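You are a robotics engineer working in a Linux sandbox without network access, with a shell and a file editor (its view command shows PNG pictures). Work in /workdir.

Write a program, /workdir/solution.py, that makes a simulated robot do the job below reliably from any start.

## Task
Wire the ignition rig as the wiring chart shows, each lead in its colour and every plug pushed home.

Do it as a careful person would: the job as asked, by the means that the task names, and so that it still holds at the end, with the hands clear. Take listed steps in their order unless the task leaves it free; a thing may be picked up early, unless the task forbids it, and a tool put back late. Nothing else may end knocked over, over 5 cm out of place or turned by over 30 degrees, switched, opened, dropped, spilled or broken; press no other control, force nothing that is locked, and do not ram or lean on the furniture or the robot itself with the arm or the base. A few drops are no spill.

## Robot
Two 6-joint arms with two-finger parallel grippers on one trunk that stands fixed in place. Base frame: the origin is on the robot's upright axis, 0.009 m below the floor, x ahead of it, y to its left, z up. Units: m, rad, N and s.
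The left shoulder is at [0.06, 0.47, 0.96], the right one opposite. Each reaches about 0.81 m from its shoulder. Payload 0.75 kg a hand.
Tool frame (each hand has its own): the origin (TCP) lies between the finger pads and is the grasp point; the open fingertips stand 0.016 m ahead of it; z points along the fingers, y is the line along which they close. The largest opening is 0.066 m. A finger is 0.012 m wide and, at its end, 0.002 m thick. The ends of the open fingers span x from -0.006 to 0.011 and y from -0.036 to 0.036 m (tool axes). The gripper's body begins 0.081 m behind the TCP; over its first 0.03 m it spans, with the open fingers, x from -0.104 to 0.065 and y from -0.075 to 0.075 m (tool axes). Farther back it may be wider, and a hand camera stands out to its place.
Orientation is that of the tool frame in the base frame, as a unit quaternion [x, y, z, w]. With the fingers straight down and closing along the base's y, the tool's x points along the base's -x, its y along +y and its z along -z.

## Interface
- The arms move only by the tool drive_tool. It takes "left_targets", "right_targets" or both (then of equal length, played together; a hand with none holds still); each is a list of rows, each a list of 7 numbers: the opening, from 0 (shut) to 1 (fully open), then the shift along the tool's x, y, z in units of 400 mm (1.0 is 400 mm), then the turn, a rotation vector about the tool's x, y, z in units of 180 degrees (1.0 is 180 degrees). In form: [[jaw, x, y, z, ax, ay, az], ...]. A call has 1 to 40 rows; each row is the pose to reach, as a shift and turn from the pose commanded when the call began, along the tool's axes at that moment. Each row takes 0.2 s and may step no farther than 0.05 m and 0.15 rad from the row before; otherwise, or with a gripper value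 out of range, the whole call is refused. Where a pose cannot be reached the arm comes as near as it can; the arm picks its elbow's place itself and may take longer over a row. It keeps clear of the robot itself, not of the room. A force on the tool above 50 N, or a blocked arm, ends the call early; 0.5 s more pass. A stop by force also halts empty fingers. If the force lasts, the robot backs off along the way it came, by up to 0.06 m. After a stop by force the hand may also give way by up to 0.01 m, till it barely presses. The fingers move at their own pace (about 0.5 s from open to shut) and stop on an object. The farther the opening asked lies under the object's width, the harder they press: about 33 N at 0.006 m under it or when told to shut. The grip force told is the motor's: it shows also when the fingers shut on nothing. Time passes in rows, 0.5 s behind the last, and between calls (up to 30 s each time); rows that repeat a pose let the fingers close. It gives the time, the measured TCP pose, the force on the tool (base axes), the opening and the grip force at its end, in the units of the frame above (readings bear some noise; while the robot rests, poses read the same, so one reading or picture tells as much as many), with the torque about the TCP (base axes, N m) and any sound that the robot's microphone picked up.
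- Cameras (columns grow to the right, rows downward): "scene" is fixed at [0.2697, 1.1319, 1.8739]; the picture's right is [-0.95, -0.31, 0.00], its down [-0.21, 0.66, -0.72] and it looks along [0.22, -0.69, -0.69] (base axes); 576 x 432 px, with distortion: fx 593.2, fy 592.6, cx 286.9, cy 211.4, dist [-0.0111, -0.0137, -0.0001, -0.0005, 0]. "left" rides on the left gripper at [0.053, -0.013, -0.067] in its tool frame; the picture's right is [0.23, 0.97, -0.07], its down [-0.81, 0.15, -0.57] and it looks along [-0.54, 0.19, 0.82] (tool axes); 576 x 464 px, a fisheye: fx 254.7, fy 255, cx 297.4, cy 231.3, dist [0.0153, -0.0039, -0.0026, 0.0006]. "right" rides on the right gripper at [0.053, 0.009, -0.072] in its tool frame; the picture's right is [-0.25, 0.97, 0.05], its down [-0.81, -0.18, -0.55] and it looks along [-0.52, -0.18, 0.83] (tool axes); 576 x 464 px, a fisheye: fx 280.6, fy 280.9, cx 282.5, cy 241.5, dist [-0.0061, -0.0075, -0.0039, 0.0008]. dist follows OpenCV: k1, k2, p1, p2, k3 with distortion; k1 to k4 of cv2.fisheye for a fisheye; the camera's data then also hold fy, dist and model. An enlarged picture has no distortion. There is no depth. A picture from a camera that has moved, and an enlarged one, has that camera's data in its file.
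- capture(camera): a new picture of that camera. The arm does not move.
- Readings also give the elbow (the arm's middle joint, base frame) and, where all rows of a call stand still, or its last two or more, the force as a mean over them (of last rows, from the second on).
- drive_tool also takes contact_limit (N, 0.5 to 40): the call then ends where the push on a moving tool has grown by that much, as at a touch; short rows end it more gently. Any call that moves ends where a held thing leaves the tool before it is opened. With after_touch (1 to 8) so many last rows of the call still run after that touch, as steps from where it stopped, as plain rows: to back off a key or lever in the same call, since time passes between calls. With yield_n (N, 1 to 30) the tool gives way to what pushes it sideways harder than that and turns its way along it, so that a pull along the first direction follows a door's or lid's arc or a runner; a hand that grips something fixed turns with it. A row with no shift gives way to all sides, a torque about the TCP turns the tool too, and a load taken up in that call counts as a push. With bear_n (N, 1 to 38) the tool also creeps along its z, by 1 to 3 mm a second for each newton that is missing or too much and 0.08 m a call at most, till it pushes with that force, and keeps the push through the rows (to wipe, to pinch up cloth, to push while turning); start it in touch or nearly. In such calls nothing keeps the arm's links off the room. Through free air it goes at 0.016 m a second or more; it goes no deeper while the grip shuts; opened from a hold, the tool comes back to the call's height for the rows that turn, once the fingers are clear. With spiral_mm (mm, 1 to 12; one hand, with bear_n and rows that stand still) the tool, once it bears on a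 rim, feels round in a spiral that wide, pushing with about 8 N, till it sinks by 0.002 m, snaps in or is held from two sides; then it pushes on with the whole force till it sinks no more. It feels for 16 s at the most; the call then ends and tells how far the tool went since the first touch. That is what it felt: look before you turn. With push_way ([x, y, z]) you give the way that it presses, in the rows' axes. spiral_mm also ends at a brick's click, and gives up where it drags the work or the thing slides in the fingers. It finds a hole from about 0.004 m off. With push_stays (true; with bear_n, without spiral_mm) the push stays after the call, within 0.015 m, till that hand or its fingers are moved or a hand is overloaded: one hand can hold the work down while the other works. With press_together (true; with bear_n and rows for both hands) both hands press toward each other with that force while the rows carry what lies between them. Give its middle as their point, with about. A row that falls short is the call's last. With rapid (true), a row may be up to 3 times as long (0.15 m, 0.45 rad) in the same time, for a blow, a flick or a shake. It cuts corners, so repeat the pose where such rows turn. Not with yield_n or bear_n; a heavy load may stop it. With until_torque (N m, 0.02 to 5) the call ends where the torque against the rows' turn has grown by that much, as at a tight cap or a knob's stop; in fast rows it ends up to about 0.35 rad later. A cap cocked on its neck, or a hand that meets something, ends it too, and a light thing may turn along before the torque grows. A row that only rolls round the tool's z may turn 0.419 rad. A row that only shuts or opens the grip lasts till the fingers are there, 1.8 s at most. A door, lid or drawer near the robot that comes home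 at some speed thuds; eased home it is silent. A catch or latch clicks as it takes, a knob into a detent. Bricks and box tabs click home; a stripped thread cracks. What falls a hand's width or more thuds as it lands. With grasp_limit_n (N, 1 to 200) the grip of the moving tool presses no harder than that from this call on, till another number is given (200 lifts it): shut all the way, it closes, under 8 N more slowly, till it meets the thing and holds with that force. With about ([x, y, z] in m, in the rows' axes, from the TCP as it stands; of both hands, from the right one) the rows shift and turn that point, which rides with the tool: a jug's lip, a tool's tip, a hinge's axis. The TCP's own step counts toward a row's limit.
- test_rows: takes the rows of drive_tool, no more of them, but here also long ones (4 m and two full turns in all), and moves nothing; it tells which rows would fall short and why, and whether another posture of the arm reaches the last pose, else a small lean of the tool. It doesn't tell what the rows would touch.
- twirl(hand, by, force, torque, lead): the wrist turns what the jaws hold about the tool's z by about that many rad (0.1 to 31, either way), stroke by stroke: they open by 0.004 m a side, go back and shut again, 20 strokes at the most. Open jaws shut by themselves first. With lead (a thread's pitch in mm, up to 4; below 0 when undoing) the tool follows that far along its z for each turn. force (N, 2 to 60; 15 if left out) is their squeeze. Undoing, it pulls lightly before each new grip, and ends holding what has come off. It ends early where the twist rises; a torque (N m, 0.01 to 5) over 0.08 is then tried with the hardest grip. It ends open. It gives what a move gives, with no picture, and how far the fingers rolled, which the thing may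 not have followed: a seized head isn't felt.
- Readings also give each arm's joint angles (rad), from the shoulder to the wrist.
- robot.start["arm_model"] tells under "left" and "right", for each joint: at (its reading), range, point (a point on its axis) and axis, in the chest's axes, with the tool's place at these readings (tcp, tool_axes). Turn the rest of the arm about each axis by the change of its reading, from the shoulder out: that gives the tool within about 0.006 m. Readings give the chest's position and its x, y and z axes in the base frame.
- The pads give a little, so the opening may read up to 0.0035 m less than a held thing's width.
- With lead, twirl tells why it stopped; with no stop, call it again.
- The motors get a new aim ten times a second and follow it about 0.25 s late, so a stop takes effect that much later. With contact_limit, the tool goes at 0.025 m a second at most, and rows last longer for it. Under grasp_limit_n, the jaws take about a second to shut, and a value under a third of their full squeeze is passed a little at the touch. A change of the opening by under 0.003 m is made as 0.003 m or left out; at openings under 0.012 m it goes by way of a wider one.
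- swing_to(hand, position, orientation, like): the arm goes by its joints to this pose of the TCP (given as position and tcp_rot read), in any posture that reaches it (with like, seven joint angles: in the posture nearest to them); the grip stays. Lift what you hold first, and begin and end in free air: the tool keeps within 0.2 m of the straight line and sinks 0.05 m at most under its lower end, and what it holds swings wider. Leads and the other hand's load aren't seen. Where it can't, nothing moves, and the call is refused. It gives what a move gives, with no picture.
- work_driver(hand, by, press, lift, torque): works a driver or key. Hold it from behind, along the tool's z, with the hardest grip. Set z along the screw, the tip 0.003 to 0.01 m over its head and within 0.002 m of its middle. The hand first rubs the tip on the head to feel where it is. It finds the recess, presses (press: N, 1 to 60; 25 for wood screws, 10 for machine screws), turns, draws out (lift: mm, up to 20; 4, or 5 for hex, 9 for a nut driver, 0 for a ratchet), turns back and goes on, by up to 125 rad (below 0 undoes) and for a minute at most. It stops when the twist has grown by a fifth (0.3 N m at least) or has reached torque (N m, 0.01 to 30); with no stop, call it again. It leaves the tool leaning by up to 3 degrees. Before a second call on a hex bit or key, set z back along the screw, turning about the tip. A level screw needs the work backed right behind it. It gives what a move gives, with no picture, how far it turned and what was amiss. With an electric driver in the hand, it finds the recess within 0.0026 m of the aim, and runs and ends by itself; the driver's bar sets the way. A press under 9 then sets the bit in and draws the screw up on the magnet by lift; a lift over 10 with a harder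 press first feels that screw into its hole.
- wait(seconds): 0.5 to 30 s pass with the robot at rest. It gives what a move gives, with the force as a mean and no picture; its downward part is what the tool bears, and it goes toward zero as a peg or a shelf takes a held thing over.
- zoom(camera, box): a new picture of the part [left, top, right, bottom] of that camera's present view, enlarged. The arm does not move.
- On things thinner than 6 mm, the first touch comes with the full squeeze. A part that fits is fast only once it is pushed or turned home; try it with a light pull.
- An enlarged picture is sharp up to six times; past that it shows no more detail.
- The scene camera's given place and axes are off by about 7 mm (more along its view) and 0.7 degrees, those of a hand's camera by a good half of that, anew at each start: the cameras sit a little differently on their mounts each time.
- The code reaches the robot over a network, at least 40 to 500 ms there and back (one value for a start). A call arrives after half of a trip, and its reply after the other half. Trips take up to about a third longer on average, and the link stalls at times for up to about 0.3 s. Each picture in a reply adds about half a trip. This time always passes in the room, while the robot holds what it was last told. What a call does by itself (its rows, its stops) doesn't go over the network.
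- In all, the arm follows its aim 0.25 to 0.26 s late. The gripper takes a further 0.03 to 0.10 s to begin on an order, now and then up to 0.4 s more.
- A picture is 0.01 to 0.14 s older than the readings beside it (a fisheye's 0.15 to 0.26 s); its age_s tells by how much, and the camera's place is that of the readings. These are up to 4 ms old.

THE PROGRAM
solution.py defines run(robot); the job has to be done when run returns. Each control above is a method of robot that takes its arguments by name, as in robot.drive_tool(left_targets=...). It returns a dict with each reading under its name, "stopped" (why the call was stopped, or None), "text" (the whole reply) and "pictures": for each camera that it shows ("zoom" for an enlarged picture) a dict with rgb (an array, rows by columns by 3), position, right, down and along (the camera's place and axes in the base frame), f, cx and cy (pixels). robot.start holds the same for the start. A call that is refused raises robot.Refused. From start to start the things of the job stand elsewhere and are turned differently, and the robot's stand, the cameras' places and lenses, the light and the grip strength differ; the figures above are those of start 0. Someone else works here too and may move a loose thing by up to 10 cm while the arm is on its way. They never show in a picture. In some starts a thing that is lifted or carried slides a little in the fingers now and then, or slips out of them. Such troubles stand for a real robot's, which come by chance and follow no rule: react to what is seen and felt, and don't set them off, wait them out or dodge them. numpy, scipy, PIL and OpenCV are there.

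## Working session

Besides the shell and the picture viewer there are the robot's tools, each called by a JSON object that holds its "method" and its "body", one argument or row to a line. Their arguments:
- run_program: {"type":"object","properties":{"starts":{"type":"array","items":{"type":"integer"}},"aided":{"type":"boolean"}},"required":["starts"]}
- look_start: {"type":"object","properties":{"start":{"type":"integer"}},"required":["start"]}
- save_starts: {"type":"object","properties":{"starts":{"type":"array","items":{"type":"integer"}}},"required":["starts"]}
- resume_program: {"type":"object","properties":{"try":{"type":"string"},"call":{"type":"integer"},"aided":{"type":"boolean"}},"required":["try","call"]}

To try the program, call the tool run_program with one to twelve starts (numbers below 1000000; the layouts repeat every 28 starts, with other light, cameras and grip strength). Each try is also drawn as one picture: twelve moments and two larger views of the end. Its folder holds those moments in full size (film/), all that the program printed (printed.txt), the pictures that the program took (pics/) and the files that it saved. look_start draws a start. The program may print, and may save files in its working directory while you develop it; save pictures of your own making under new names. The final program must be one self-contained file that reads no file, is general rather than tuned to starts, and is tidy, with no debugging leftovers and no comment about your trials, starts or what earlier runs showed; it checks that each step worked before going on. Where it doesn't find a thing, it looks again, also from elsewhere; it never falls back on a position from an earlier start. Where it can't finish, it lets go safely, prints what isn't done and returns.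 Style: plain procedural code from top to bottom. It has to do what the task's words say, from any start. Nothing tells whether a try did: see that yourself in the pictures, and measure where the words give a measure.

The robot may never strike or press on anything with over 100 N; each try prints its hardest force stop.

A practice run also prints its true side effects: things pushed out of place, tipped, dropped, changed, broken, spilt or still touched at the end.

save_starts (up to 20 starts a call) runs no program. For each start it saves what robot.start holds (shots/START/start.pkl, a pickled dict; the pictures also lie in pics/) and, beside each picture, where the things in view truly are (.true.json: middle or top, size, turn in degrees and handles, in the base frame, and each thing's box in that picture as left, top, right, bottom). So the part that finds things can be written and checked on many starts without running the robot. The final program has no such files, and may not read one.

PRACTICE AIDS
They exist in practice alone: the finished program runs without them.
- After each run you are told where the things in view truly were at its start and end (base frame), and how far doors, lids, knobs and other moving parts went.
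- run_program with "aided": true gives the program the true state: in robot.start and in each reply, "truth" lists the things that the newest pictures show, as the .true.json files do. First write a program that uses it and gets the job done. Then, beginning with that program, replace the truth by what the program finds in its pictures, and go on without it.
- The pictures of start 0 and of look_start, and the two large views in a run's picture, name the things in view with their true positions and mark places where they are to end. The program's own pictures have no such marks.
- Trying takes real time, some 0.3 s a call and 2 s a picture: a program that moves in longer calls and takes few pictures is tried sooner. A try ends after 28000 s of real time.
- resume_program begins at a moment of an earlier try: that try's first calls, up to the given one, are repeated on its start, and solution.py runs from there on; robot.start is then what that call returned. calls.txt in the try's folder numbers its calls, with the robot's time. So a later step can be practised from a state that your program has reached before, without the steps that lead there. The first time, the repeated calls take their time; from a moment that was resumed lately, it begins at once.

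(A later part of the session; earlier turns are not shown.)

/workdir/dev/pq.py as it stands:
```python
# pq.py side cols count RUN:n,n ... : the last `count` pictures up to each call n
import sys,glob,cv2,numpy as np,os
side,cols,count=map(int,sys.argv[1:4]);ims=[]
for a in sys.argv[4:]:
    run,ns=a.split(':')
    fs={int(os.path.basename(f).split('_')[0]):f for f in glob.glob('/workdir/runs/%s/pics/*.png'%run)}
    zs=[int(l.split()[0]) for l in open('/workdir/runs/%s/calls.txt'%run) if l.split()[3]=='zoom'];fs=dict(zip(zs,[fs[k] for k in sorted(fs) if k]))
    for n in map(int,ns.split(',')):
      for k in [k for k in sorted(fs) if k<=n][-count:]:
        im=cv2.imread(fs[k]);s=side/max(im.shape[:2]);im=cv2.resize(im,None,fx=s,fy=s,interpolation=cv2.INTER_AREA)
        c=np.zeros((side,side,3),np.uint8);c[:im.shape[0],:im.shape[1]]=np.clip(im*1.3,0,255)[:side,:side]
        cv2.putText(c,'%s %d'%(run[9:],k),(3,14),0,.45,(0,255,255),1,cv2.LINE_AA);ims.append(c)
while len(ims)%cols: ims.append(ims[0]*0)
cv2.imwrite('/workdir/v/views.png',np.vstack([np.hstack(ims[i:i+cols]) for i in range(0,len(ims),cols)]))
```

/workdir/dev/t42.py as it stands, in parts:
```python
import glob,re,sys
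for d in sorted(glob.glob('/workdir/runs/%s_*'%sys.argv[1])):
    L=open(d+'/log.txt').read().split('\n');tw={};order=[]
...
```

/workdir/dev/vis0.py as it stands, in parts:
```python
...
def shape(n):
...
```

{"method": "run_program", "body": {
  "starts": [1020,1121,1122,1124,1127,1129,1133,1134,1136,1137,1140,1141]
}}

```text
start 1020: the program ran to its end; ended at 2782 s after 1029 calls; force stops 0; side effects: none; picture: runs/033_start1020/film.png
truly, at the start (base frame, m): red plug lead middle [0.54, 0.368, 0.738]; short black plug middle [0.531, 0.26, 0.741], turned 130.0 degrees; long black plug middle [0.584, 0.261, 0.744], turned 52.0 degrees; red plug lead middle [0.377, 0.389, 0.738]; short black plug middle [0.378, 0.277, 0.741], turned 77.0 degrees; long black plug middle [0.43, 0.291, 0.744], turned 1.0 degrees; red plug lead middle [0.563, -0.38, 0.742]; short black plug middle [0.508, -0.283, 0.742], turned 17.0 degrees; long black plug middle [0.563, -0.265, 0.745], turned -26.0 degrees; red plug lead middle [0.62, -0.38, 0.744]; short black plug middle [0.621, -0.277, 0.743], turned 178.0 degrees; long black plug middle [0.697, -0.291, 0.744], turned 54.0 degrees; blue coil lead middle [0.363, -0.048, 0.738]; short black plug middle [0.318, 0.091, 0.741], turned 61.0 degrees; short black plug middle [0.389, -0.192, 0.741], turned 154.0 degrees; yellow wire middle [0.237, 0.219, 0.734]
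truly, at the end (base frame, m): red plug lead middle [0.524, 0.049, 0.953]; short black plug middle [0.481, -0.047, 0.88], turned -47.0 degrees; long black plug middle [0.596, 0.129, 0.847], turned 113.0 degrees; red plug lead middle [0.51, 0.009, 0.952]; short black plug middle [0.436, -0.052, 0.88], turned -95.0 degrees; long black plug middle [0.605, 0.037, 0.847], turned 111.0 degrees; red plug lead middle [0.557, -0.079, 0.967]; short black plug middle [0.486, -0.093, 0.88], turned 66.0 degrees; long black plug middle [0.615, -0.054, 0.847], turned 115.0 degrees; red plug lead middle [0.528, -0.104, 0.928]; short black plug middle [0.44, -0.098, 0.88], turned 98.0 degrees; long black plug middle [0.624, -0.146, 0.847], turned 17.0 degrees; blue coil lead middle [0.465, -0.01, 0.966]; short black plug middle [0.461, 0.051, 0.891], turned -8.0 degrees; short black plug middle [0.461, -0.073, 0.887], turned -134.0 degrees; yellow wire middle [0.475, 0.108, 0.914]
Setback: the hanging plug is not seen.
Setback: the hanging plug is not seen.
Setback: the hanging plug is not seen.
Setback: the hanging plug is not seen.

start 1121: the program ran to its end; ended at 2315 s after 905 calls; force stops 0; side effects: none; picture: runs/033_start1121/film.png
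truly, at the start (base frame, m): red plug lead middle [0.597, 0.514, 0.754]; short black plug middle [0.553, 0.416, 0.758], turned 80.0 degrees; long black plug middle [0.603, 0.4, 0.76], turned 41.0 degrees; red plug lead middle [0.531, 0.48, 0.759]; short black plug middle [0.436, 0.435, 0.758], turned 130.0 degrees; long black plug middle [0.447, 0.409, 0.76], turned 176.0 degrees; red plug lead middle [0.579, -0.251, 0.758]; short black plug middle [0.482, -0.213, 0.757], turned 45.0 degrees; long black plug middle [0.498, -0.172, 0.76], turned -29.0 degrees; red plug lead middle [0.641, -0.251, 0.754]; short black plug middle [0.637, -0.144, 0.757], turned 81.0 degrees; long black plug middle [0.689, -0.148, 0.76], turned 119.0 degrees; blue coil lead middle [0.361, 0.04, 0.754]; short black plug middle [0.322, 0.178, 0.757], turned -163.0 degrees; short black plug middle [0.392, -0.101, 0.757], turned 85.0 degrees; yellow wire middle [0.249, 0.28, 0.751]
truly, at the end (base frame, m): red plug lead middle [0.504, 0.135, 0.939]; short black plug middle [0.443, 0.066, 0.888], turned 124.0 degrees; long black plug middle [0.601, 0.152, 0.856], turned 156.0 degrees; red plug lead middle [0.515, 0.169, 0.914]; short black plug middle [0.486, 0.071, 0.888], turned 131.0 degrees; long black plug middle [0.59, 0.237, 0.856], turned 91.0 degrees; red plug lead middle [0.551, 0.051, 0.952]; short black plug middle [0.491, 0.028, 0.888], turned -149.0 degrees; long black plug middle [0.611, 0.066, 0.856], turned 146.0 degrees; red plug lead middle [0.549, 0.031, 0.953]; short black plug middle [0.448, 0.023, 0.888], turned 111.0 degrees; long black plug middle [0.621, -0.019, 0.856], turned -14.0 degrees; blue coil lead middle [0.471, 0.104, 0.972]; short black plug middle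 [0.465, 0.163, 0.898], turned -118.0 degrees; short black plug middle [0.467, 0.047, 0.894], turned 169.0 degrees; yellow wire middle [0.42, 0.208, 0.935]

start 1122: the program ran to its end; ended at 2049 s after 991 calls; force stops 0; side effects: none; picture: runs/033_start1122/film.png
truly, at the start (base frame, m): red plug lead middle [0.731, 0.345, 0.749]; short black plug middle [0.683, 0.251, 0.753], turned 142.0 degrees; long black plug middle [0.725, 0.23, 0.755], turned 92.0 degrees; red plug lead middle [0.539, 0.298, 0.749]; short black plug middle [0.578, 0.195, 0.753], turned 100.0 degrees; long black plug middle [0.617, 0.22, 0.755], turned 41.0 degrees; red plug lead middle [0.434, -0.461, 0.749]; short black plug middle [0.416, -0.355, 0.753], turned 60.0 degrees; long black plug middle [0.469, -0.352, 0.755], turned 128.0 degrees; red plug lead middle [0.605, -0.461, 0.749]; short black plug middle [0.544, -0.357, 0.753], turned 164.0 degrees; long black plug middle [0.641, -0.353, 0.755], turned -66.0 degrees; blue coil lead middle [0.351, -0.085, 0.749]; short black plug middle [0.337, 0.058, 0.753], turned 173.0 degrees; short black plug middle [0.337, -0.23, 0.753], turned 61.0 degrees; yellow wire middle [0.416, 0.291, 0.748]
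truly, at the end (base frame, m): red plug lead middle [0.533, -0.003, 0.958]; short black plug middle [0.471, -0.079, 0.886], turned -77.0 degrees; long black plug middle [0.623, 0.052, 0.853], turned 127.0 degrees; red plug lead middle [0.513, -0.058, 0.943]; short black plug middle [0.427, -0.071, 0.886], turned -26.0 degrees; long black plug middle [0.607, -0.035, 0.853], turned 36.0 degrees; red plug lead middle [0.537, -0.155, 0.949]; short black plug middle [0.463, -0.122, 0.886], turned 61.0 degrees; long black plug middle [0.591, -0.121, 0.853], turned 122.0 degrees; red plug lead middle [0.501, -0.173, 0.964]; short black plug middle [0.419, -0.115, 0.886], turned 64.0 degrees; long black plug middle [0.576, -0.208, 0.854], turned 28.0 degrees; blue coil lead middle [0.464, -0.043, 0.971]; short black plug middle [0.478, 0.017, 0.896], turned -104.0 degrees; short black plug middle [0.445, -0.097, 0.892], turned -141.0 degrees; yellow wire middle [0.505, 0.059, 0.921]
Setback: the plug does not go home in the cylinder 4.

start 1124: the program ran to its end; ended at 2413 s after 1020 calls; force stops 0; side effects: none; picture: runs/033_start1124/film.png
truly, at the start (base frame, m): red plug lead middle [0.639, 0.495, 0.737]; short black plug middle [0.567, 0.405, 0.74], turned 52.0 degrees; long black plug middle [0.659, 0.378, 0.743], turned 64.0 degrees; red plug lead middle [0.413, 0.508, 0.737]; short black plug middle [0.453, 0.41, 0.74], turned 160.0 degrees; long black plug middle [0.503, 0.432, 0.743], turned 89.0 degrees; red plug lead middle [0.369, -0.266, 0.737]; short black plug middle [0.419, -0.165, 0.74], turned 104.0 degrees; long black plug middle [0.462, -0.204, 0.743], turned 150.0 degrees; red plug lead middle [0.653, -0.254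, 0.737]; short black plug middle [0.653, -0.146, 0.74], turned 51.0 degrees; long black plug middle [0.705, -0.151, 0.743], turned 120.0 degrees; blue coil lead middle [0.282, 0.135, 0.737]; short black plug middle [0.28, 0.28, 0.74], turned -6.0 degrees; short black plug middle [0.272, -0.01, 0.74], turned 135.0 degrees; yellow wire middle [0.333, 0.459, 0.735]
truly, at the end (base frame, m): red plug lead middle [0.501, 0.101, 0.943]; short black plug middle [0.407, 0.088, 0.874], turned 101.0 degrees; long black plug middle [0.576, 0.164, 0.842], turned 150.0 degrees; red plug lead middle [0.493, 0.182, 0.897]; short black plug middle [0.451, 0.09, 0.874], turned 114.0 degrees; long black plug middle [0.572, 0.252, 0.842], turned 69.0 degrees; red plug lead middle [0.531, 0.038, 0.955]; short black plug middle [0.453, 0.046, 0.874], turned 84.0 degrees; long black plug middle [0.579, 0.075, 0.842], turned 168.0 degrees; red plug lead middle [0.489, -0.004, 0.932]; short black plug middle [0.409, 0.044, 0.874], turned 0.0 degrees; long black plug middle [0.583, -0.014, 0.842], turned 16.0 degrees; blue coil lead middle [0.439, 0.127, 0.959]; short black plug middle [0.438, 0.186, 0.885], turned -82.0 degrees; short black plug middle [0.43, 0.067, 0.88], turned 135.0 degrees; yellow wire middle [0.44, 0.228, 0.862]
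Setback: the hanging plug is not seen.
Setback: the right hand does not see the plug that it is to take.

start 1127: the program ran to its end; ended at 1992 s after 925 calls; force stops 0; side effects: none; picture: runs/033_start1127/film.png
truly, at the start (base frame, m): red plug lead middle [0.65, 0.286, 0.743]; short black plug middle [0.613, 0.187, 0.747], turned 74.0 degrees; long black plug middle [0.664, 0.174, 0.749], turned 61.0 degrees; red plug lead middle [0.644, 0.273, 0.75]; short black plug middle [0.539, 0.25, 0.747], turned -154.0 degrees; long black plug middle [0.561, 0.197, 0.749], turned -150.0 degrees; red plug lead middle [0.353, -0.393, 0.745]; short black plug middle [0.387, -0.286, 0.747], turned 157.0 degrees; long black plug middle [0.467, -0.352, 0.749], turned 107.0 degrees; red plug lead middle [0.599, -0.445, 0.744]; short black plug middle [0.494, -0.418, 0.747], turned -176.0 degrees; long black plug middle [0.534, -0.347, 0.749], turned 76.0 degrees; blue coil lead middle [0.322, -0.1, 0.744]; short black plug middle [0.346, 0.029, 0.747], turned -4.0 degrees; short black plug middle [0.282, -0.219, 0.747], turned -157.0 degrees; yellow wire middle [0.49, 0.34, 0.742]
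truly, at the end (base frame, m): red plug lead middle [0.538, -0.053, 0.946]; short black plug middle [0.453, -0.093, 0.869], turned 84.0 degrees; long black plug middle [0.599, 0.021, 0.839], turned -172.0 degrees; red plug lead middle [0.498, -0.078, 0.934]; short black plug middle [0.413, -0.083, 0.869], turned -113.0 degrees; long black plug middle [0.58, -0.058, 0.839], turned 52.0 degrees; red plug lead middle [0.464, -0.171, 0.884]; short black plug middle [0.404, -0.123, 0.869], turned 82.0 degrees; long black plug middle [0.543, -0.216, 0.839], turned 41.0 degrees; red plug lead middle [0.514, -0.177, 0.895]; short black plug middle [0.444, -0.132, 0.869], turned 102.0 degrees; long black plug middle [0.562, -0.137, 0.839], turned 138.0 degrees; blue coil lead middle [0.455, -0.058, 0.951]; short black plug middle [0.464, -0.005, 0.879], turned -39.0 degrees; short black plug middle [0.428, -0.108, 0.875], turned -159.0 degrees; yellow wire middle [0.496, 0.024, 0.897]

start 1129: the program ran to its end; ended at 2114 s after 867 calls; force stops 0; side effects: none; picture: runs/033_start1129/film.png
truly, at the start (base frame, m): red plug lead middle [0.485, 0.388, 0.744]; short black plug middle [0.467, 0.285, 0.749], turned -120.0 degrees; long black plug middle [0.523, 0.28, 0.748], turned 74.0 degrees; red plug lead middle [0.443, 0.356, 0.745]; short black plug middle [0.389, 0.265, 0.746], turned -17.0 degrees; long black plug middle [0.431, 0.247, 0.749], turned 62.0 degrees; red plug lead middle [0.465, -0.407, 0.743]; short black plug middle [0.434, -0.308, 0.746], turned 108.0 degrees; long black plug middle [0.489, -0.296, 0.748], turned 78.0 degrees; red plug lead middle [0.727, -0.314, 0.743]; short black plug middle [0.691, -0.218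, 0.746], turned 48.0 degrees; long black plug middle [0.73, -0.202, 0.748], turned 95.0 degrees; blue coil lead middle [0.282, -0.024, 0.743]; short black plug middle [0.298, 0.118, 0.746], turned 145.0 degrees; short black plug middle [0.267, -0.167, 0.746], turned 171.0 degrees; yellow wire middle [0.294, 0.281, 0.742]
truly, at the end (base frame, m): red plug lead middle [0.476, 0.048, 0.945]; short black plug middle [0.445, -0.037, 0.867], turned 6.0 degrees; long black plug middle [0.529, 0.124, 0.837], turned 98.0 degrees; red plug lead middle [0.467, 0.012, 0.942]; short black plug middle [0.406, -0.044, 0.867], turned 33.0 degrees; long black plug middle [0.545, 0.046, 0.837], turned 108.0 degrees; red plug lead middle [0.514, -0.062, 0.954]; short black plug middle [0.452, -0.076, 0.867], turned 28.0 degrees; long black plug middle [0.561, -0.032, 0.837], turned 151.0 degrees; red plug lead middle [0.497, -0.119, 0.946]; short black plug middle [0.414, -0.084, 0.867], turned 20.0 degrees; long black plug middle [0.576, -0.11, 0.837], turned 137.0 degrees; blue coil lead middle [0.427, -0.008, 0.95]; short black plug middle [0.419, 0.047, 0.876], turned -1.0 degrees; short black plug middle [0.429, -0.06, 0.872], turned 171.0 degrees; yellow wire middle [0.374, 0.104, 0.918]

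start 1133: the program ran to its end; ended at 2191 s after 1009 calls; force stops 0; side effects: none; picture: runs/033_start1133/film.png
truly, at the start (base frame, m): red plug lead middle [0.597, 0.32, 0.739]; short black plug middle [0.563, 0.216, 0.742], turned 62.0 degrees; long black plug middle [0.648, 0.214, 0.745], turned 98.0 degrees; red plug lead middle [0.5, 0.297, 0.739]; short black plug middle [0.451, 0.199, 0.742], turned 64.0 degrees; long black plug middle [0.529, 0.184, 0.745], turned 118.0 degrees; red plug lead middle [0.396, -0.39, 0.739]; short black plug middle [0.392, -0.282, 0.742], turned -146.0 degrees; long black plug middle [0.447, -0.292, 0.745], turned 136.0 degrees; red plug lead middle [0.62, -0.338, 0.739]; short black plug middle [0.646, -0.218, 0.742], turned 129.0 degrees; long black plug middle [0.746, -0.323, 0.745], turned -31.0 degrees; blue coil lead middle [0.329, 0.028, 0.739]; short black plug middle [0.298, 0.166, 0.742], turned 17.0 degrees; short black plug middle [0.319, -0.113, 0.742], turned 169.0 degrees; yellow wire middle [0.451, 0.316, 0.741]
truly, at the end (base frame, m): red plug lead middle [0.504, 0.003, 0.941]; short black plug middle [0.453, -0.073, 0.865], turned -28.0 degrees; long black plug middle [0.58, 0.061, 0.835], turned 106.0 degrees; red plug lead middle [0.482, -0.02, 0.931]; short black plug middle [0.413, -0.071, 0.865], turned -40.0 degrees; long black plug middle [0.574, -0.02, 0.835], turned 118.0 degrees; red plug lead middle [0.525, -0.155, 0.903]; short black plug middle [0.45, -0.114, 0.865], turned 53.0 degrees; long black plug middle [0.568, -0.101, 0.835], turned 149.0 degrees; red plug lead middle [0.503, -0.106, 0.901]; short black plug middle [0.41, -0.111, 0.865],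 turned 114.0 degrees; long black plug middle [0.562, -0.182, 0.835], turned 37.0 degrees; blue coil lead middle [0.445, -0.038, 0.948]; short black plug middle [0.451, 0.015, 0.874], turned -7.0 degrees; short black plug middle [0.431, -0.092, 0.87], turned -167.0 degrees; yellow wire middle [0.406, 0.071, 0.881]
Setback: the right hand does not see the plug that it is to take.
Setback: the right hand does not see the plug that it is to take.
Setback: no plug of a yellow lead was within reach.
Setback: no plug of a yellow lead was within reach.

start 1134: the program ran to its end; ended at 1863 s after 855 calls; force stops 0; side effects: none; picture: runs/033_start1134/film.png
truly, at the start (base frame, m): red plug lead middle [0.496, 0.42, 0.757]; short black plug middle [0.446, 0.323, 0.758], turned -37.0 degrees; long black plug middle [0.509, 0.305, 0.76], turned -7.0 degrees; red plug lead middle [0.448, 0.353, 0.754]; short black plug middle [0.389, 0.263, 0.757], turned 106.0 degrees; long black plug middle [0.436, 0.239, 0.76], turned 44.0 degrees; red plug lead middle [0.512, -0.435, 0.755]; short black plug middle [0.482, -0.332, 0.758], turned -155.0 degrees; long black plug middle [0.533, -0.323, 0.76], turned 177.0 degrees; red plug lead middle [0.655, -0.389, 0.754]; short black plug middle [0.619, -0.288, 0.757], turned 71.0 degrees; long black plug middle [0.67, -0.276, 0.76], turned 138.0 degrees; blue coil lead middle [0.327, -0.052, 0.754]; short black plug middle [0.282, 0.085, 0.757], turned -154.0 degrees; short black plug middle [0.333, -0.193, 0.758], turned -44.0 degrees; yellow wire middle [0.291, 0.289, 0.753]
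truly, at the end (base frame, m): red plug lead middle [0.483, 0.051, 0.967]; short black plug middle [0.438, -0.039, 0.89], turned 41.0 degrees; long black plug middle [0.54, 0.132, 0.858], turned 81.0 degrees; red plug lead middle [0.461, 0.016, 0.962]; short black plug middle [0.394, -0.046, 0.89], turned -60.0 degrees; long black plug middle [0.553, 0.045, 0.858], turned 112.0 degrees; red plug lead middle [0.504, -0.018, 0.946]; short black plug middle [0.444, -0.083, 0.89], turned 77.0 degrees; long black plug middle [0.565, -0.041, 0.858], turned 44.0 degrees; red plug lead middle [0.486, -0.14, 0.942]; short black plug middle [0.401, -0.089, 0.89], turned 69.0 degrees; long black plug middle [0.577, -0.128, 0.858], turned 122.0 degrees; blue coil lead middle [0.417, -0.006, 0.974]; short black plug middle [0.415, 0.053, 0.9], turned -42.0 degrees; short black plug middle [0.419, -0.064, 0.896], turned -139.0 degrees; yellow wire middle [0.394, 0.111, 0.945]

start 1136: the program ran to its end; ended at 2935 s after 1148 calls; force stops 0; side effects: none; picture: runs/033_start1136/film.png
truly, at the start (base frame, m): red plug lead middle [0.497, 0.439, 0.745]; short black plug middle [0.405, 0.354, 0.748], turned -7.0 degrees; long black plug middle [0.555, 0.323, 0.751], turned 168.0 degrees; red plug lead middle [0.31, 0.467, 0.745]; short black plug middle [0.265, 0.363, 0.748], turned 49.0 degrees; long black plug middle [0.358, 0.359, 0.751], turned 145.0 degrees; red plug lead middle [0.416, -0.316, 0.745]; short black plug middle [0.318, -0.24, 0.748], turned -157.0 degrees; long black plug middle [0.452, -0.195, 0.751], turned -4.0 degrees; red plug lead middle [0.604, -0.287, 0.745]; short black plug middle [0.538, -0.188, 0.748], turned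 169.0 degrees; long black plug middle [0.66, -0.179, 0.751], turned 30.0 degrees; blue coil lead middle [0.231, -0.075, 0.746]; short black plug middle [0.233, 0.066, 0.749], turned -98.0 degrees; short black plug middle [0.264, -0.213, 0.749], turned -63.0 degrees; yellow wire middle [0.35, 0.369, 0.744]
truly, at the end (base frame, m): red plug lead middle [0.439, 0.111, 0.929]; short black plug middle [0.369, 0.039, 0.873], turned 110.0 degrees; long black plug middle [0.479, 0.191, 0.843], turned 91.0 degrees; red plug lead middle [0.413, 0.076, 0.936]; short black plug middle [0.328, 0.036, 0.873], turned -16.0 degrees; long black plug middle [0.483, 0.109, 0.843], turned 89.0 degrees; red plug lead middle [0.432, -0.02, 0.902]; short black plug middle [0.371, -0.003, 0.873], turned 98.0 degrees; long black plug middle [0.488, 0.026, 0.843], turned 47.0 degrees; red plug lead middle [0.407, 0.012, 0.924]; short black plug middle [0.33, -0.005, 0.873], turned 136.0 degrees; long black plug middle [0.492, -0.056, 0.843], turned 47.0 degrees; blue coil lead middle [0.386, 0.06, 0.934]; short black plug middle [0.355, 0.127, 0.883], turned 12.0 degrees; short black plug middle [0.349, 0.017, 0.879], turned -81.0 degrees; yellow wire middle [0.353, 0.191, 0.925]
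Setback: there is no room to take the hanging plug.
Setback: there is no room to take the hanging plug.
Setback: there is no room to take the hanging plug.
Setback: there is no room to take the hanging plug.
Setback: there is no room to take the hanging plug.

start 1137: the program ran to its end; ended at 2005 s after 884 calls; force stops 0; side effects: none; picture: runs/033_start1137/film.png
truly, at the start (base frame, m): red plug lead middle [0.567, 0.298, 0.747]; short black plug middle [0.525, 0.182, 0.75], turned 83.0 degrees; long black plug middle [0.652, 0.208, 0.753], turned 171.0 degrees; red plug lead middle [0.473, 0.35, 0.747]; short black plug middle [0.423, 0.254, 0.75], turned 106.0 degrees; long black plug middle [0.471, 0.234, 0.753], turned 30.0 degrees; red plug lead middle [0.453, -0.452, 0.747]; short black plug middle [0.44, -0.353, 0.75], turned 2.0 degrees; long black plug middle [0.465, -0.334, 0.753], turned 128.0 degrees; red plug lead middle [0.58, -0.481, 0.747]; short black plug middle [0.555, -0.376, 0.75], turned 63.0 degrees; long black plug middle [0.607, -0.368, 0.753], turned 138.0 degrees; blue coil lead middle [0.274, -0.018, 0.747]; short black plug middle [0.279, 0.126, 0.75], turned 108.0 degrees; short black plug middle [0.247, -0.161, 0.75], turned -163.0 degrees; yellow wire middle [0.317, 0.316, 0.745]
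truly, at the end (base frame, m): red plug lead middle [0.506, -0.031, 0.958]; short black plug middle [0.421, -0.099, 0.889], turned 64.0 degrees; long black plug middle [0.55, 0.065, 0.855], turned -165.0 degrees; red plug lead middle [0.455, -0.052, 0.962]; short black plug middle [0.375, -0.1, 0.889], turned 0.0 degrees; long black plug middle [0.551, -0.027, 0.855], turned 113.0 degrees; red plug lead middle [0.483, -0.155, 0.945]; short black plug middle [0.375, -0.146, 0.889], turned 67.0 degrees; long black plug middle [0.554, -0.21, 0.855], turned 32.0 degrees; red plug lead middle [0.496, -0.17, 0.958]; short black plug middle [0.421, -0.145, 0.889], turned 60.0 degrees; long black plug middle [0.552, -0.119, 0.855], turned 147.0 degrees; blue coil lead middle [0.405, -0.063, 0.974]; short black plug middle [0.409, 0.0, 0.899], turned -89.0 degrees; short black plug middle [0.398, -0.123, 0.895], turned -100.0 degrees; yellow wire middle [0.424, 0.052, 0.927]

start 1140: the program ran to its end; ended at 2310 s after 856 calls; force stops 0; side effects: none; picture: runs/033_start1140/film.png
truly, at the start (base frame, m): red plug lead middle [0.699, 0.347, 0.743]; short black plug middle [0.658, 0.248, 0.747], turned 112.0 degrees; long black plug middle [0.708, 0.232, 0.749], turned 41.0 degrees; red plug lead middle [0.544, 0.332, 0.743]; short black plug middle [0.55, 0.225, 0.747], turned 135.0 degrees; long black plug middle [0.602, 0.233, 0.749], turned 66.0 degrees; red plug lead middle [0.42, -0.336, 0.743]; short black plug middle [0.394, -0.23, 0.747], turned 93.0 degrees; long black plug middle [0.462, -0.228, 0.749], turned 147.0 degrees; red plug lead middle [0.511, -0.398, 0.743]; short black plug middle [0.531, -0.291, 0.747],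 turned 68.0 degrees; long black plug middle [0.598, -0.319, 0.749], turned 22.0 degrees; blue coil lead middle [0.301, 0.037, 0.743]; short black plug middle [0.343, 0.176, 0.747], turned 39.0 degrees; short black plug middle [0.276, -0.103, 0.747], turned 179.0 degrees; yellow wire middle [0.46, 0.344, 0.742]
truly, at the end (base frame, m): red plug lead middle [0.545, 0.043, 0.956]; short black plug middle [0.459, -0.013, 0.879], turned -82.0 degrees; long black plug middle [0.613, 0.112, 0.846], turned -150.0 degrees; red plug lead middle [0.502, 0.029, 0.945]; short black plug middle [0.416, -0.004, 0.879], turned -89.0 degrees; long black plug middle [0.595, 0.027, 0.846], turned 110.0 degrees; red plug lead middle [0.509, -0.028, 0.955]; short black plug middle [0.45, -0.056, 0.878], turned 121.0 degrees; long black plug middle [0.577, -0.059, 0.846], turned 55.0 degrees; red plug lead middle [0.502, -0.071, 0.937]; short black plug middle [0.407, -0.047, 0.879], turned 63.0 degrees; long black plug middle [0.559, -0.144, 0.846], turned 30.0 degrees; blue coil lead middle [0.463, 0.019, 0.961]; short black plug middle [0.469, 0.081, 0.889], turned -89.0 degrees; short black plug middle [0.433, -0.03, 0.885], turned -178.0 degrees; yellow wire middle [0.474, 0.145, 0.934]

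start 1141: the program ran to its end; ended at 1979 s after 946 calls; force stops 0; side effects: none; picture: runs/033_start1141/film.png
truly, at the start (base frame, m): red plug lead middle [0.603, 0.292, 0.742]; short black plug middle [0.525, 0.211, 0.745], turned 35.0 degrees; long black plug middle [0.585, 0.182, 0.747], turned -47.0 degrees; red plug lead middle [0.457, 0.364, 0.742]; short black plug middle [0.435, 0.255, 0.745], turned 63.0 degrees; long black plug middle [0.509, 0.261, 0.747], turned 74.0 degrees; red plug lead middle [0.274, -0.396, 0.742]; short black plug middle [0.332, -0.309, 0.745], turned 2.0 degrees; long black plug middle [0.373, -0.339, 0.747], turned 121.0 degrees; red plug lead middle [0.478, -0.386, 0.742]; short black plug middle [0.434, -0.289, 0.745], turned 78.0 degrees; long black plug middle [0.484, -0.272, 0.747], turned 138.0 degrees; blue coil lead middle [0.239, -0.033, 0.742]; short black plug middle [0.289, 0.102, 0.745], turned 33.0 degrees; short black plug middle [0.198, -0.171, 0.745], turned 149.0 degrees; yellow wire middle [0.325, 0.233, 0.74]
truly, at the end (base frame, m): red plug lead middle [0.46, 0.028, 0.938]; short black plug middle [0.397, -0.046, 0.873], turned 32.0 degrees; long black plug middle [0.538, 0.084, 0.841], turned 129.0 degrees; red plug lead middle [0.427, -0.005, 0.939]; short black plug middle [0.355, -0.04, 0.872], turned -52.0 degrees; long black plug middle [0.526, 0.001, 0.842], turned 104.0 degrees; red plug lead middle [0.408, -0.134, 0.876]; short black plug middle [0.349, -0.082, 0.873], turned 60.0 degrees; long black plug middle [0.501, -0.166, 0.842], turned 73.0 degrees; red plug lead middle [0.451, -0.114, 0.886]; short black plug middle [0.39, -0.088, 0.872],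 turned 102.0 degrees; long black plug middle [0.513, -0.083, 0.841], turned 54.0 degrees; blue coil lead middle [0.39, -0.009, 0.957]; short black plug middle [0.401, 0.046, 0.882], turned -20.0 degrees; short black plug middle [0.373, -0.063, 0.878], turned -159.0 degrees; yellow wire middle [0.426, 0.095, 0.911]
Setback: the plug does not go home in the points.
```

```bash
cd /workdir; cat > dev/endv.py <<'E'
import sys,glob,cv2,numpy as np,os,re
wide=[];close=[]
for d in sorted(glob.glob('/workdir/runs/%s_*'%sys.argv[1])):
    L=[l.split() for l in open(d+'/calls.txt')]
    fs={int(os.path.basename(f).split('_')[0]):f for f in glob.glob(d+'/pics/*zoom.png')}
    fs=dict(zip([i for i,l in enumerate(L) if l[3]=='zoom'],[fs[k] for k in sorted(fs)]))
    st=''.join(l[3][0] for l in L);m=list(re.finditer('z{15}',st))[-1];m2=re.compile('z+').search(st,m.end())
    def im(k,s):
        c=cv2.imread(fs[k]);c=cv2.resize(c,(s,s),interpolation=cv2.INTER_AREA);c=np.clip(c*(105/c.mean()),0,255).astype(np.uint8);return c
    def lab(c): cv2.putText(c,d[-4:],(3,14),0,.5,(0,255,255),1,cv2.LINE_AA);return c
    wide.append(lab(im(m.start(),330)))
    def tint(k):
        c=cv2.imread(fs[k]);h,w=c.shape[:2];H=cv2.cvtColor(c[int(h*.4):int(h*.6),int(w*.4):int(w*.6)],cv2.COLOR_BGR2HSV)
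        return ((H[...,0]>48)&(H[...,0]<80)&(H[...,1]>60)).mean(),((H[...,0]>17)&(H[...,0]<36)&(H[...,1]>135)).mean()
    A=list(range(m.start()+1,m.end()));B=list(range(m2.start()+1,m2.end()))
    ks=sorted(A,key=lambda k:-tint(k)[1])[:2]+[max(A,key=lambda k:tint(k)[0]),max(B,key=lambda k:tint(k)[0])]
    close.append(lab(np.hstack([im(k,165) for k in ks])))
cv2.imwrite('/workdir/v/end_wide.png',np.vstack([np.hstack(wide[i:i+4]) for i in range(0,12,4)]))
cv2.imwrite('/workdir/v/end_close.png',np.vstack([np.hstack(close[i:i+2]) for i in range(0,12,2)]))
E
python3 dev/endv.py 033
```

```text
Traceback (most recent call last):
  File "/workdir/dev/endv.py", line 16, in <module>
    ks=sorted(A,key=lambda k:-tint(k)[1])[:2]+[max(A,key=lambda k:tint(k)[0]),max(B,key=lambda k:tint(k)[0])]
                                                                              ~~~^^^^^^^^^^^^^^^^^^^^^^^^^^^
ValueError: max() iterable argument is empty
```

View /workdir/v/end_wide.png

```text
The path /workdir/v/end_wide.png does not exist. Please provide a valid path.
```

View /workdir/v/end_close.png

```text
The path /workdir/v/end_close.png does not exist. Please provide a valid path.
```

```bash
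cd /workdir; sed -i "s/re.compile('z+')/re.compile('zz+')/" dev/endv.py; python3 dev/endv.py 033
```

```text
(no output)
```

View /workdir/v/end_wide.png

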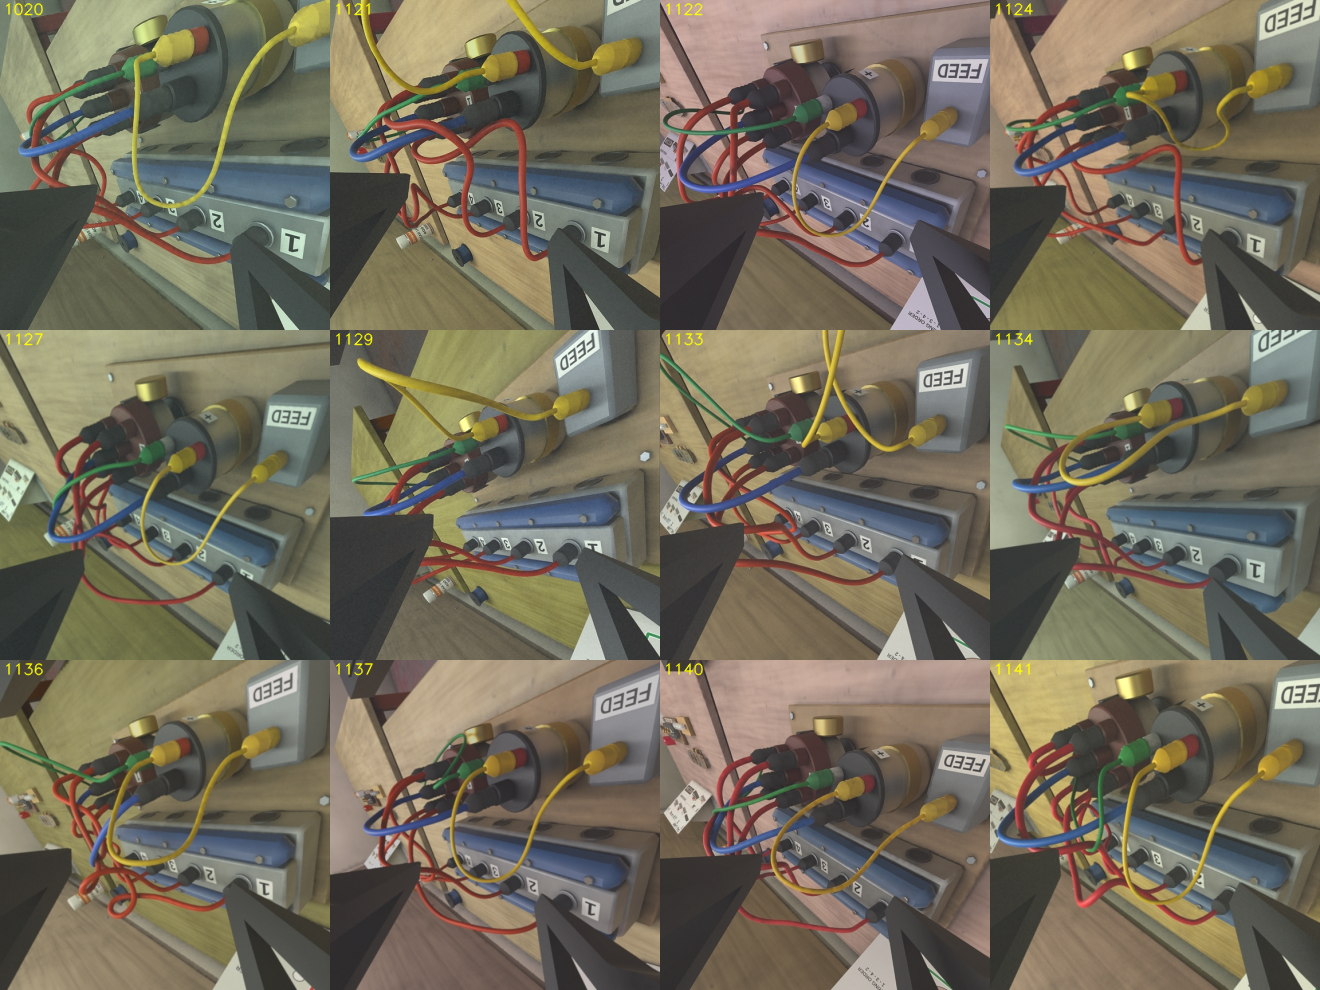

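View /workdir/v/end_close.png

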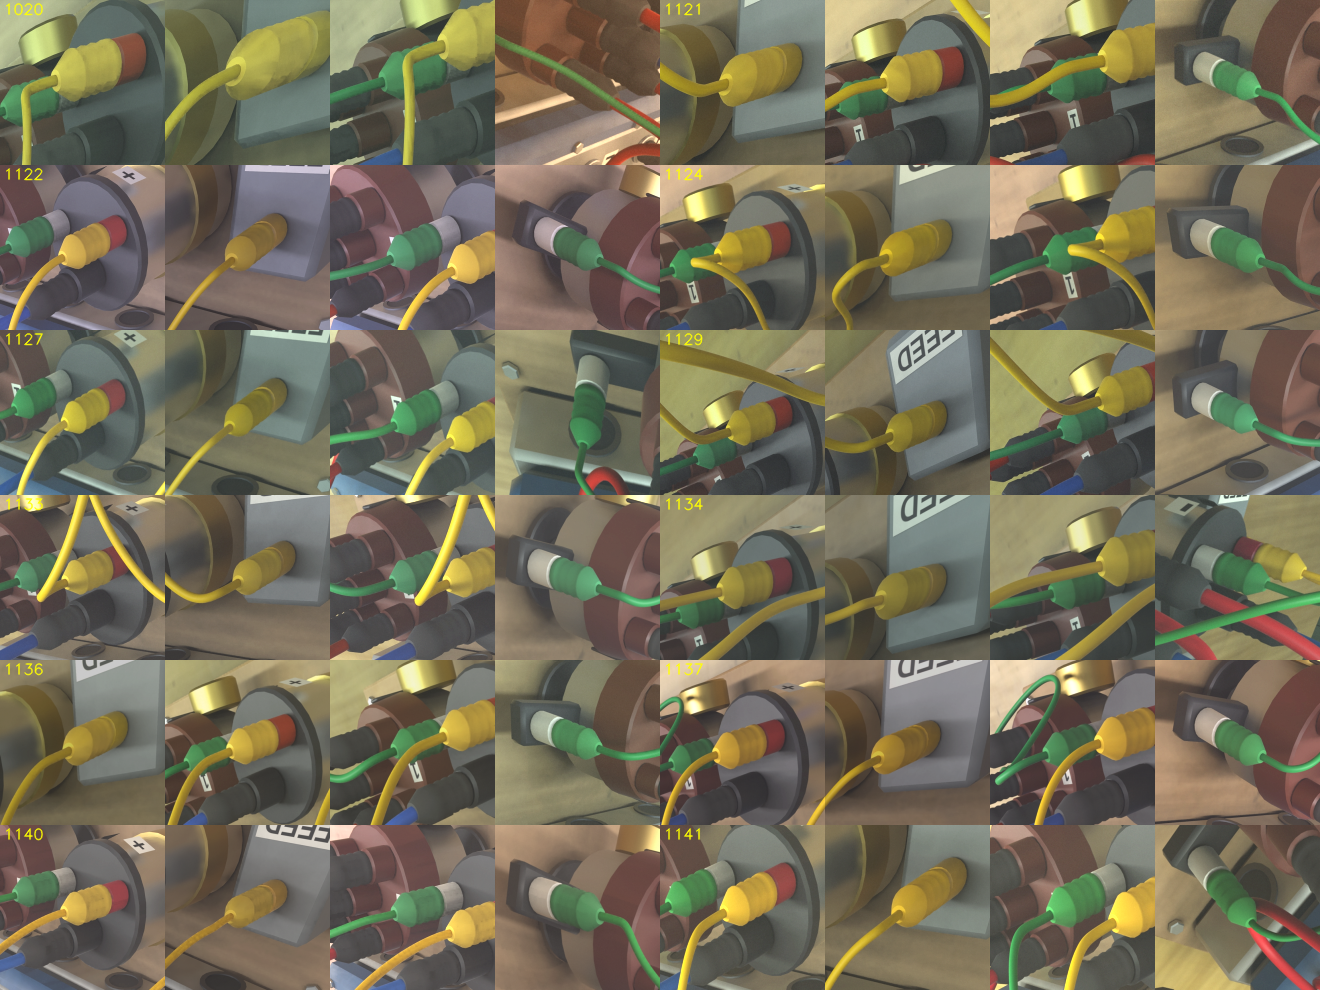

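```bash
cd /workdir; cat > dev/endv2.py <<'E'
import sys,glob,cv2,numpy as np,os,re
wide=[];charts=[];extra=[]
for d in sorted(glob.glob('/workdir/runs/033_*')):
    L=[l.split() for l in open(d+'/calls.txt')]
    fs={int(os.path.basename(f).split('_')[0]):f for f in glob.glob(d+'/pics/*zoom.png')}
    fs=dict(zip([i for i,l in enumerate(L) if l[3]=='zoom'],[fs[k] for k in sorted(fs)]))
    st=''.join(l[3][0] for l in L);m=list(re.finditer('z{15}',st))[-1];m2=re.compile('zz+').search(st,m.end())
    def im(k,s):
        c=cv2.imread(fs[k]);c=cv2.resize(c,(s,s),interpolation=cv2.INTER_AREA);return np.clip(c*(105/c.mean()),0,255).astype(np.uint8)
    def lab(c): cv2.putText(c,d[-4:],(3,14),0,.5,(0,255,255),1,cv2.LINE_AA);return c
    wide.append(lab(im(m2.start(),330)))
    charts.append(lab(cv2.resize(cv2.imread(d+'/pics/000_scene.png')[20:370,:300],(220,257),interpolation=cv2.INTER_AREA)))
    if d.endswith('1133'):
        s=re.search('(d{1,4}z){17,}',st);ks=[k for k in fs if s.start()<=k<s.end()]
        extra=[lab(im(k,220)) for k in ks[3:9]]
cv2.imwrite('/workdir/v/end_wide.png',np.vstack([np.hstack(wide[i:i+4]) for i in range(0,12,4)]))
cv2.imwrite('/workdir/v/end_close.png',np.vstack([np.hstack(charts[:6]),np.hstack(charts[6:]),np.hstack(extra)]))
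E
python3 dev/endv2.py; cmp solution.py runs/033_start1141/solution.py && echo "final = tested"; grep -n -B2 -A5 "^WIRING" solution.py; grep -n -i -E "start [0-9]|trial|debug|earlier run|layout" solution.py
```

```text
final = tested
469-    "coil minus": (-162.8, 49.1, 133), "feed": (-148.3, 158.6, 88), "points": (-148.3, -117.7, 88)}.items()}
470-# What the chart shows: each lead's colour and its two sockets.
471:WIRING = [("red", "cylinder 1", "far left tower"), ("red", "cylinder 2", "near left tower"),
472-          ("red", "cylinder 3", "far right tower"), ("red", "cylinder 4", "near right tower"),
473-          ("blue", "coil tower", "centre tower"), ("green", "points", "coil minus"), ("yellow", "feed", "coil plus")]
474-HOLES = {"long": 0.0063, "short": 0.0043, "bullet": 0.003}
475-
476-
```

View /workdir/v/end_wide.png

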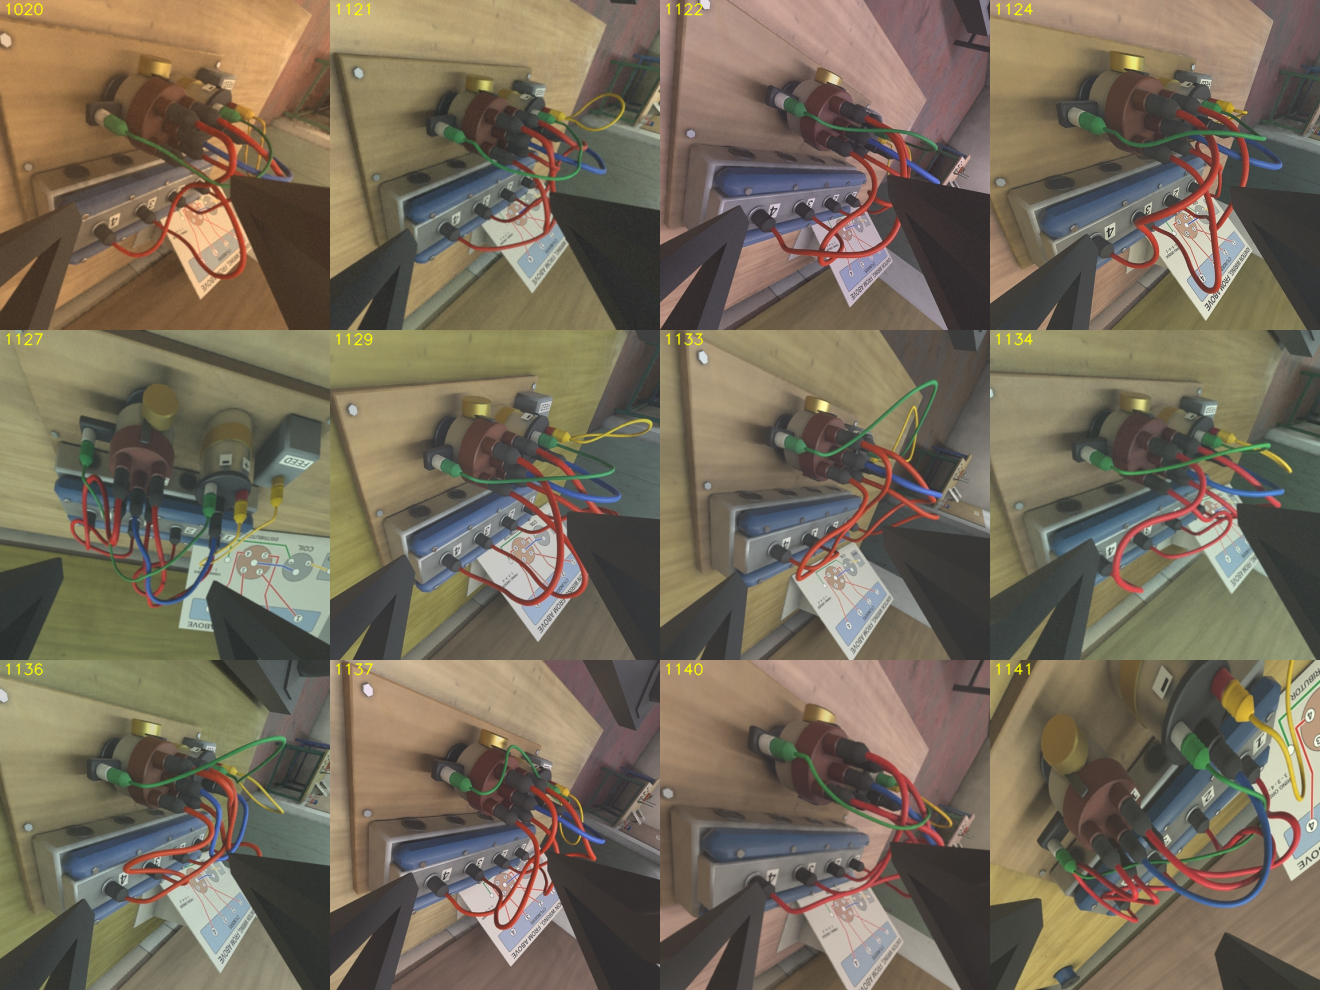

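View /workdir/v/end_close.png

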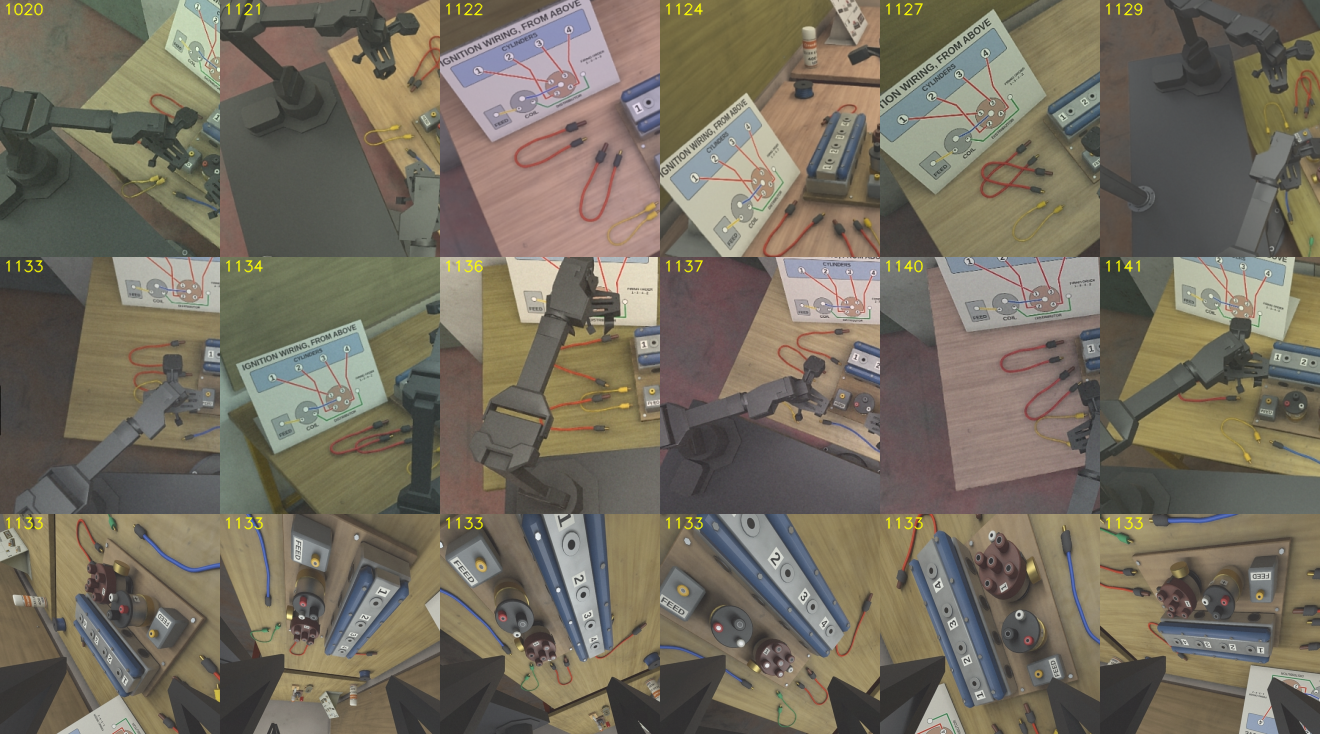

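```bash
cd /workdir; n=$(python3 - <<'E'
import re
L=[l.split() for l in open('runs/033_start1133/calls.txt')]
st=''.join(l[3][0] for l in L)
print([m.end() for m in re.finditer('(d{1,4}z){17,}',st)][-1]+45)
E
); python3 dev/pq.py 215 6 12 033_start1133:$n
```

```text
(no output)
```

View /workdir/v/views.png

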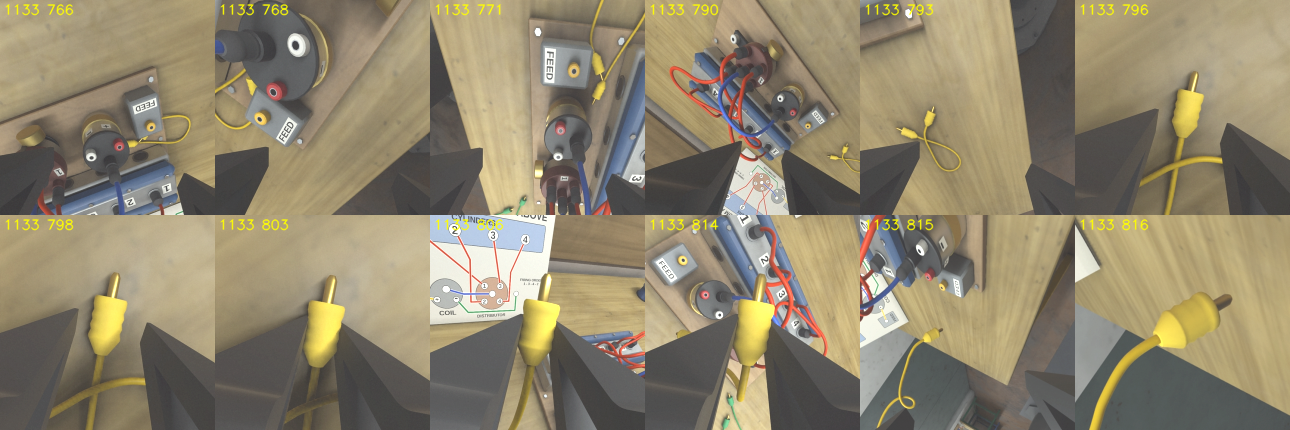

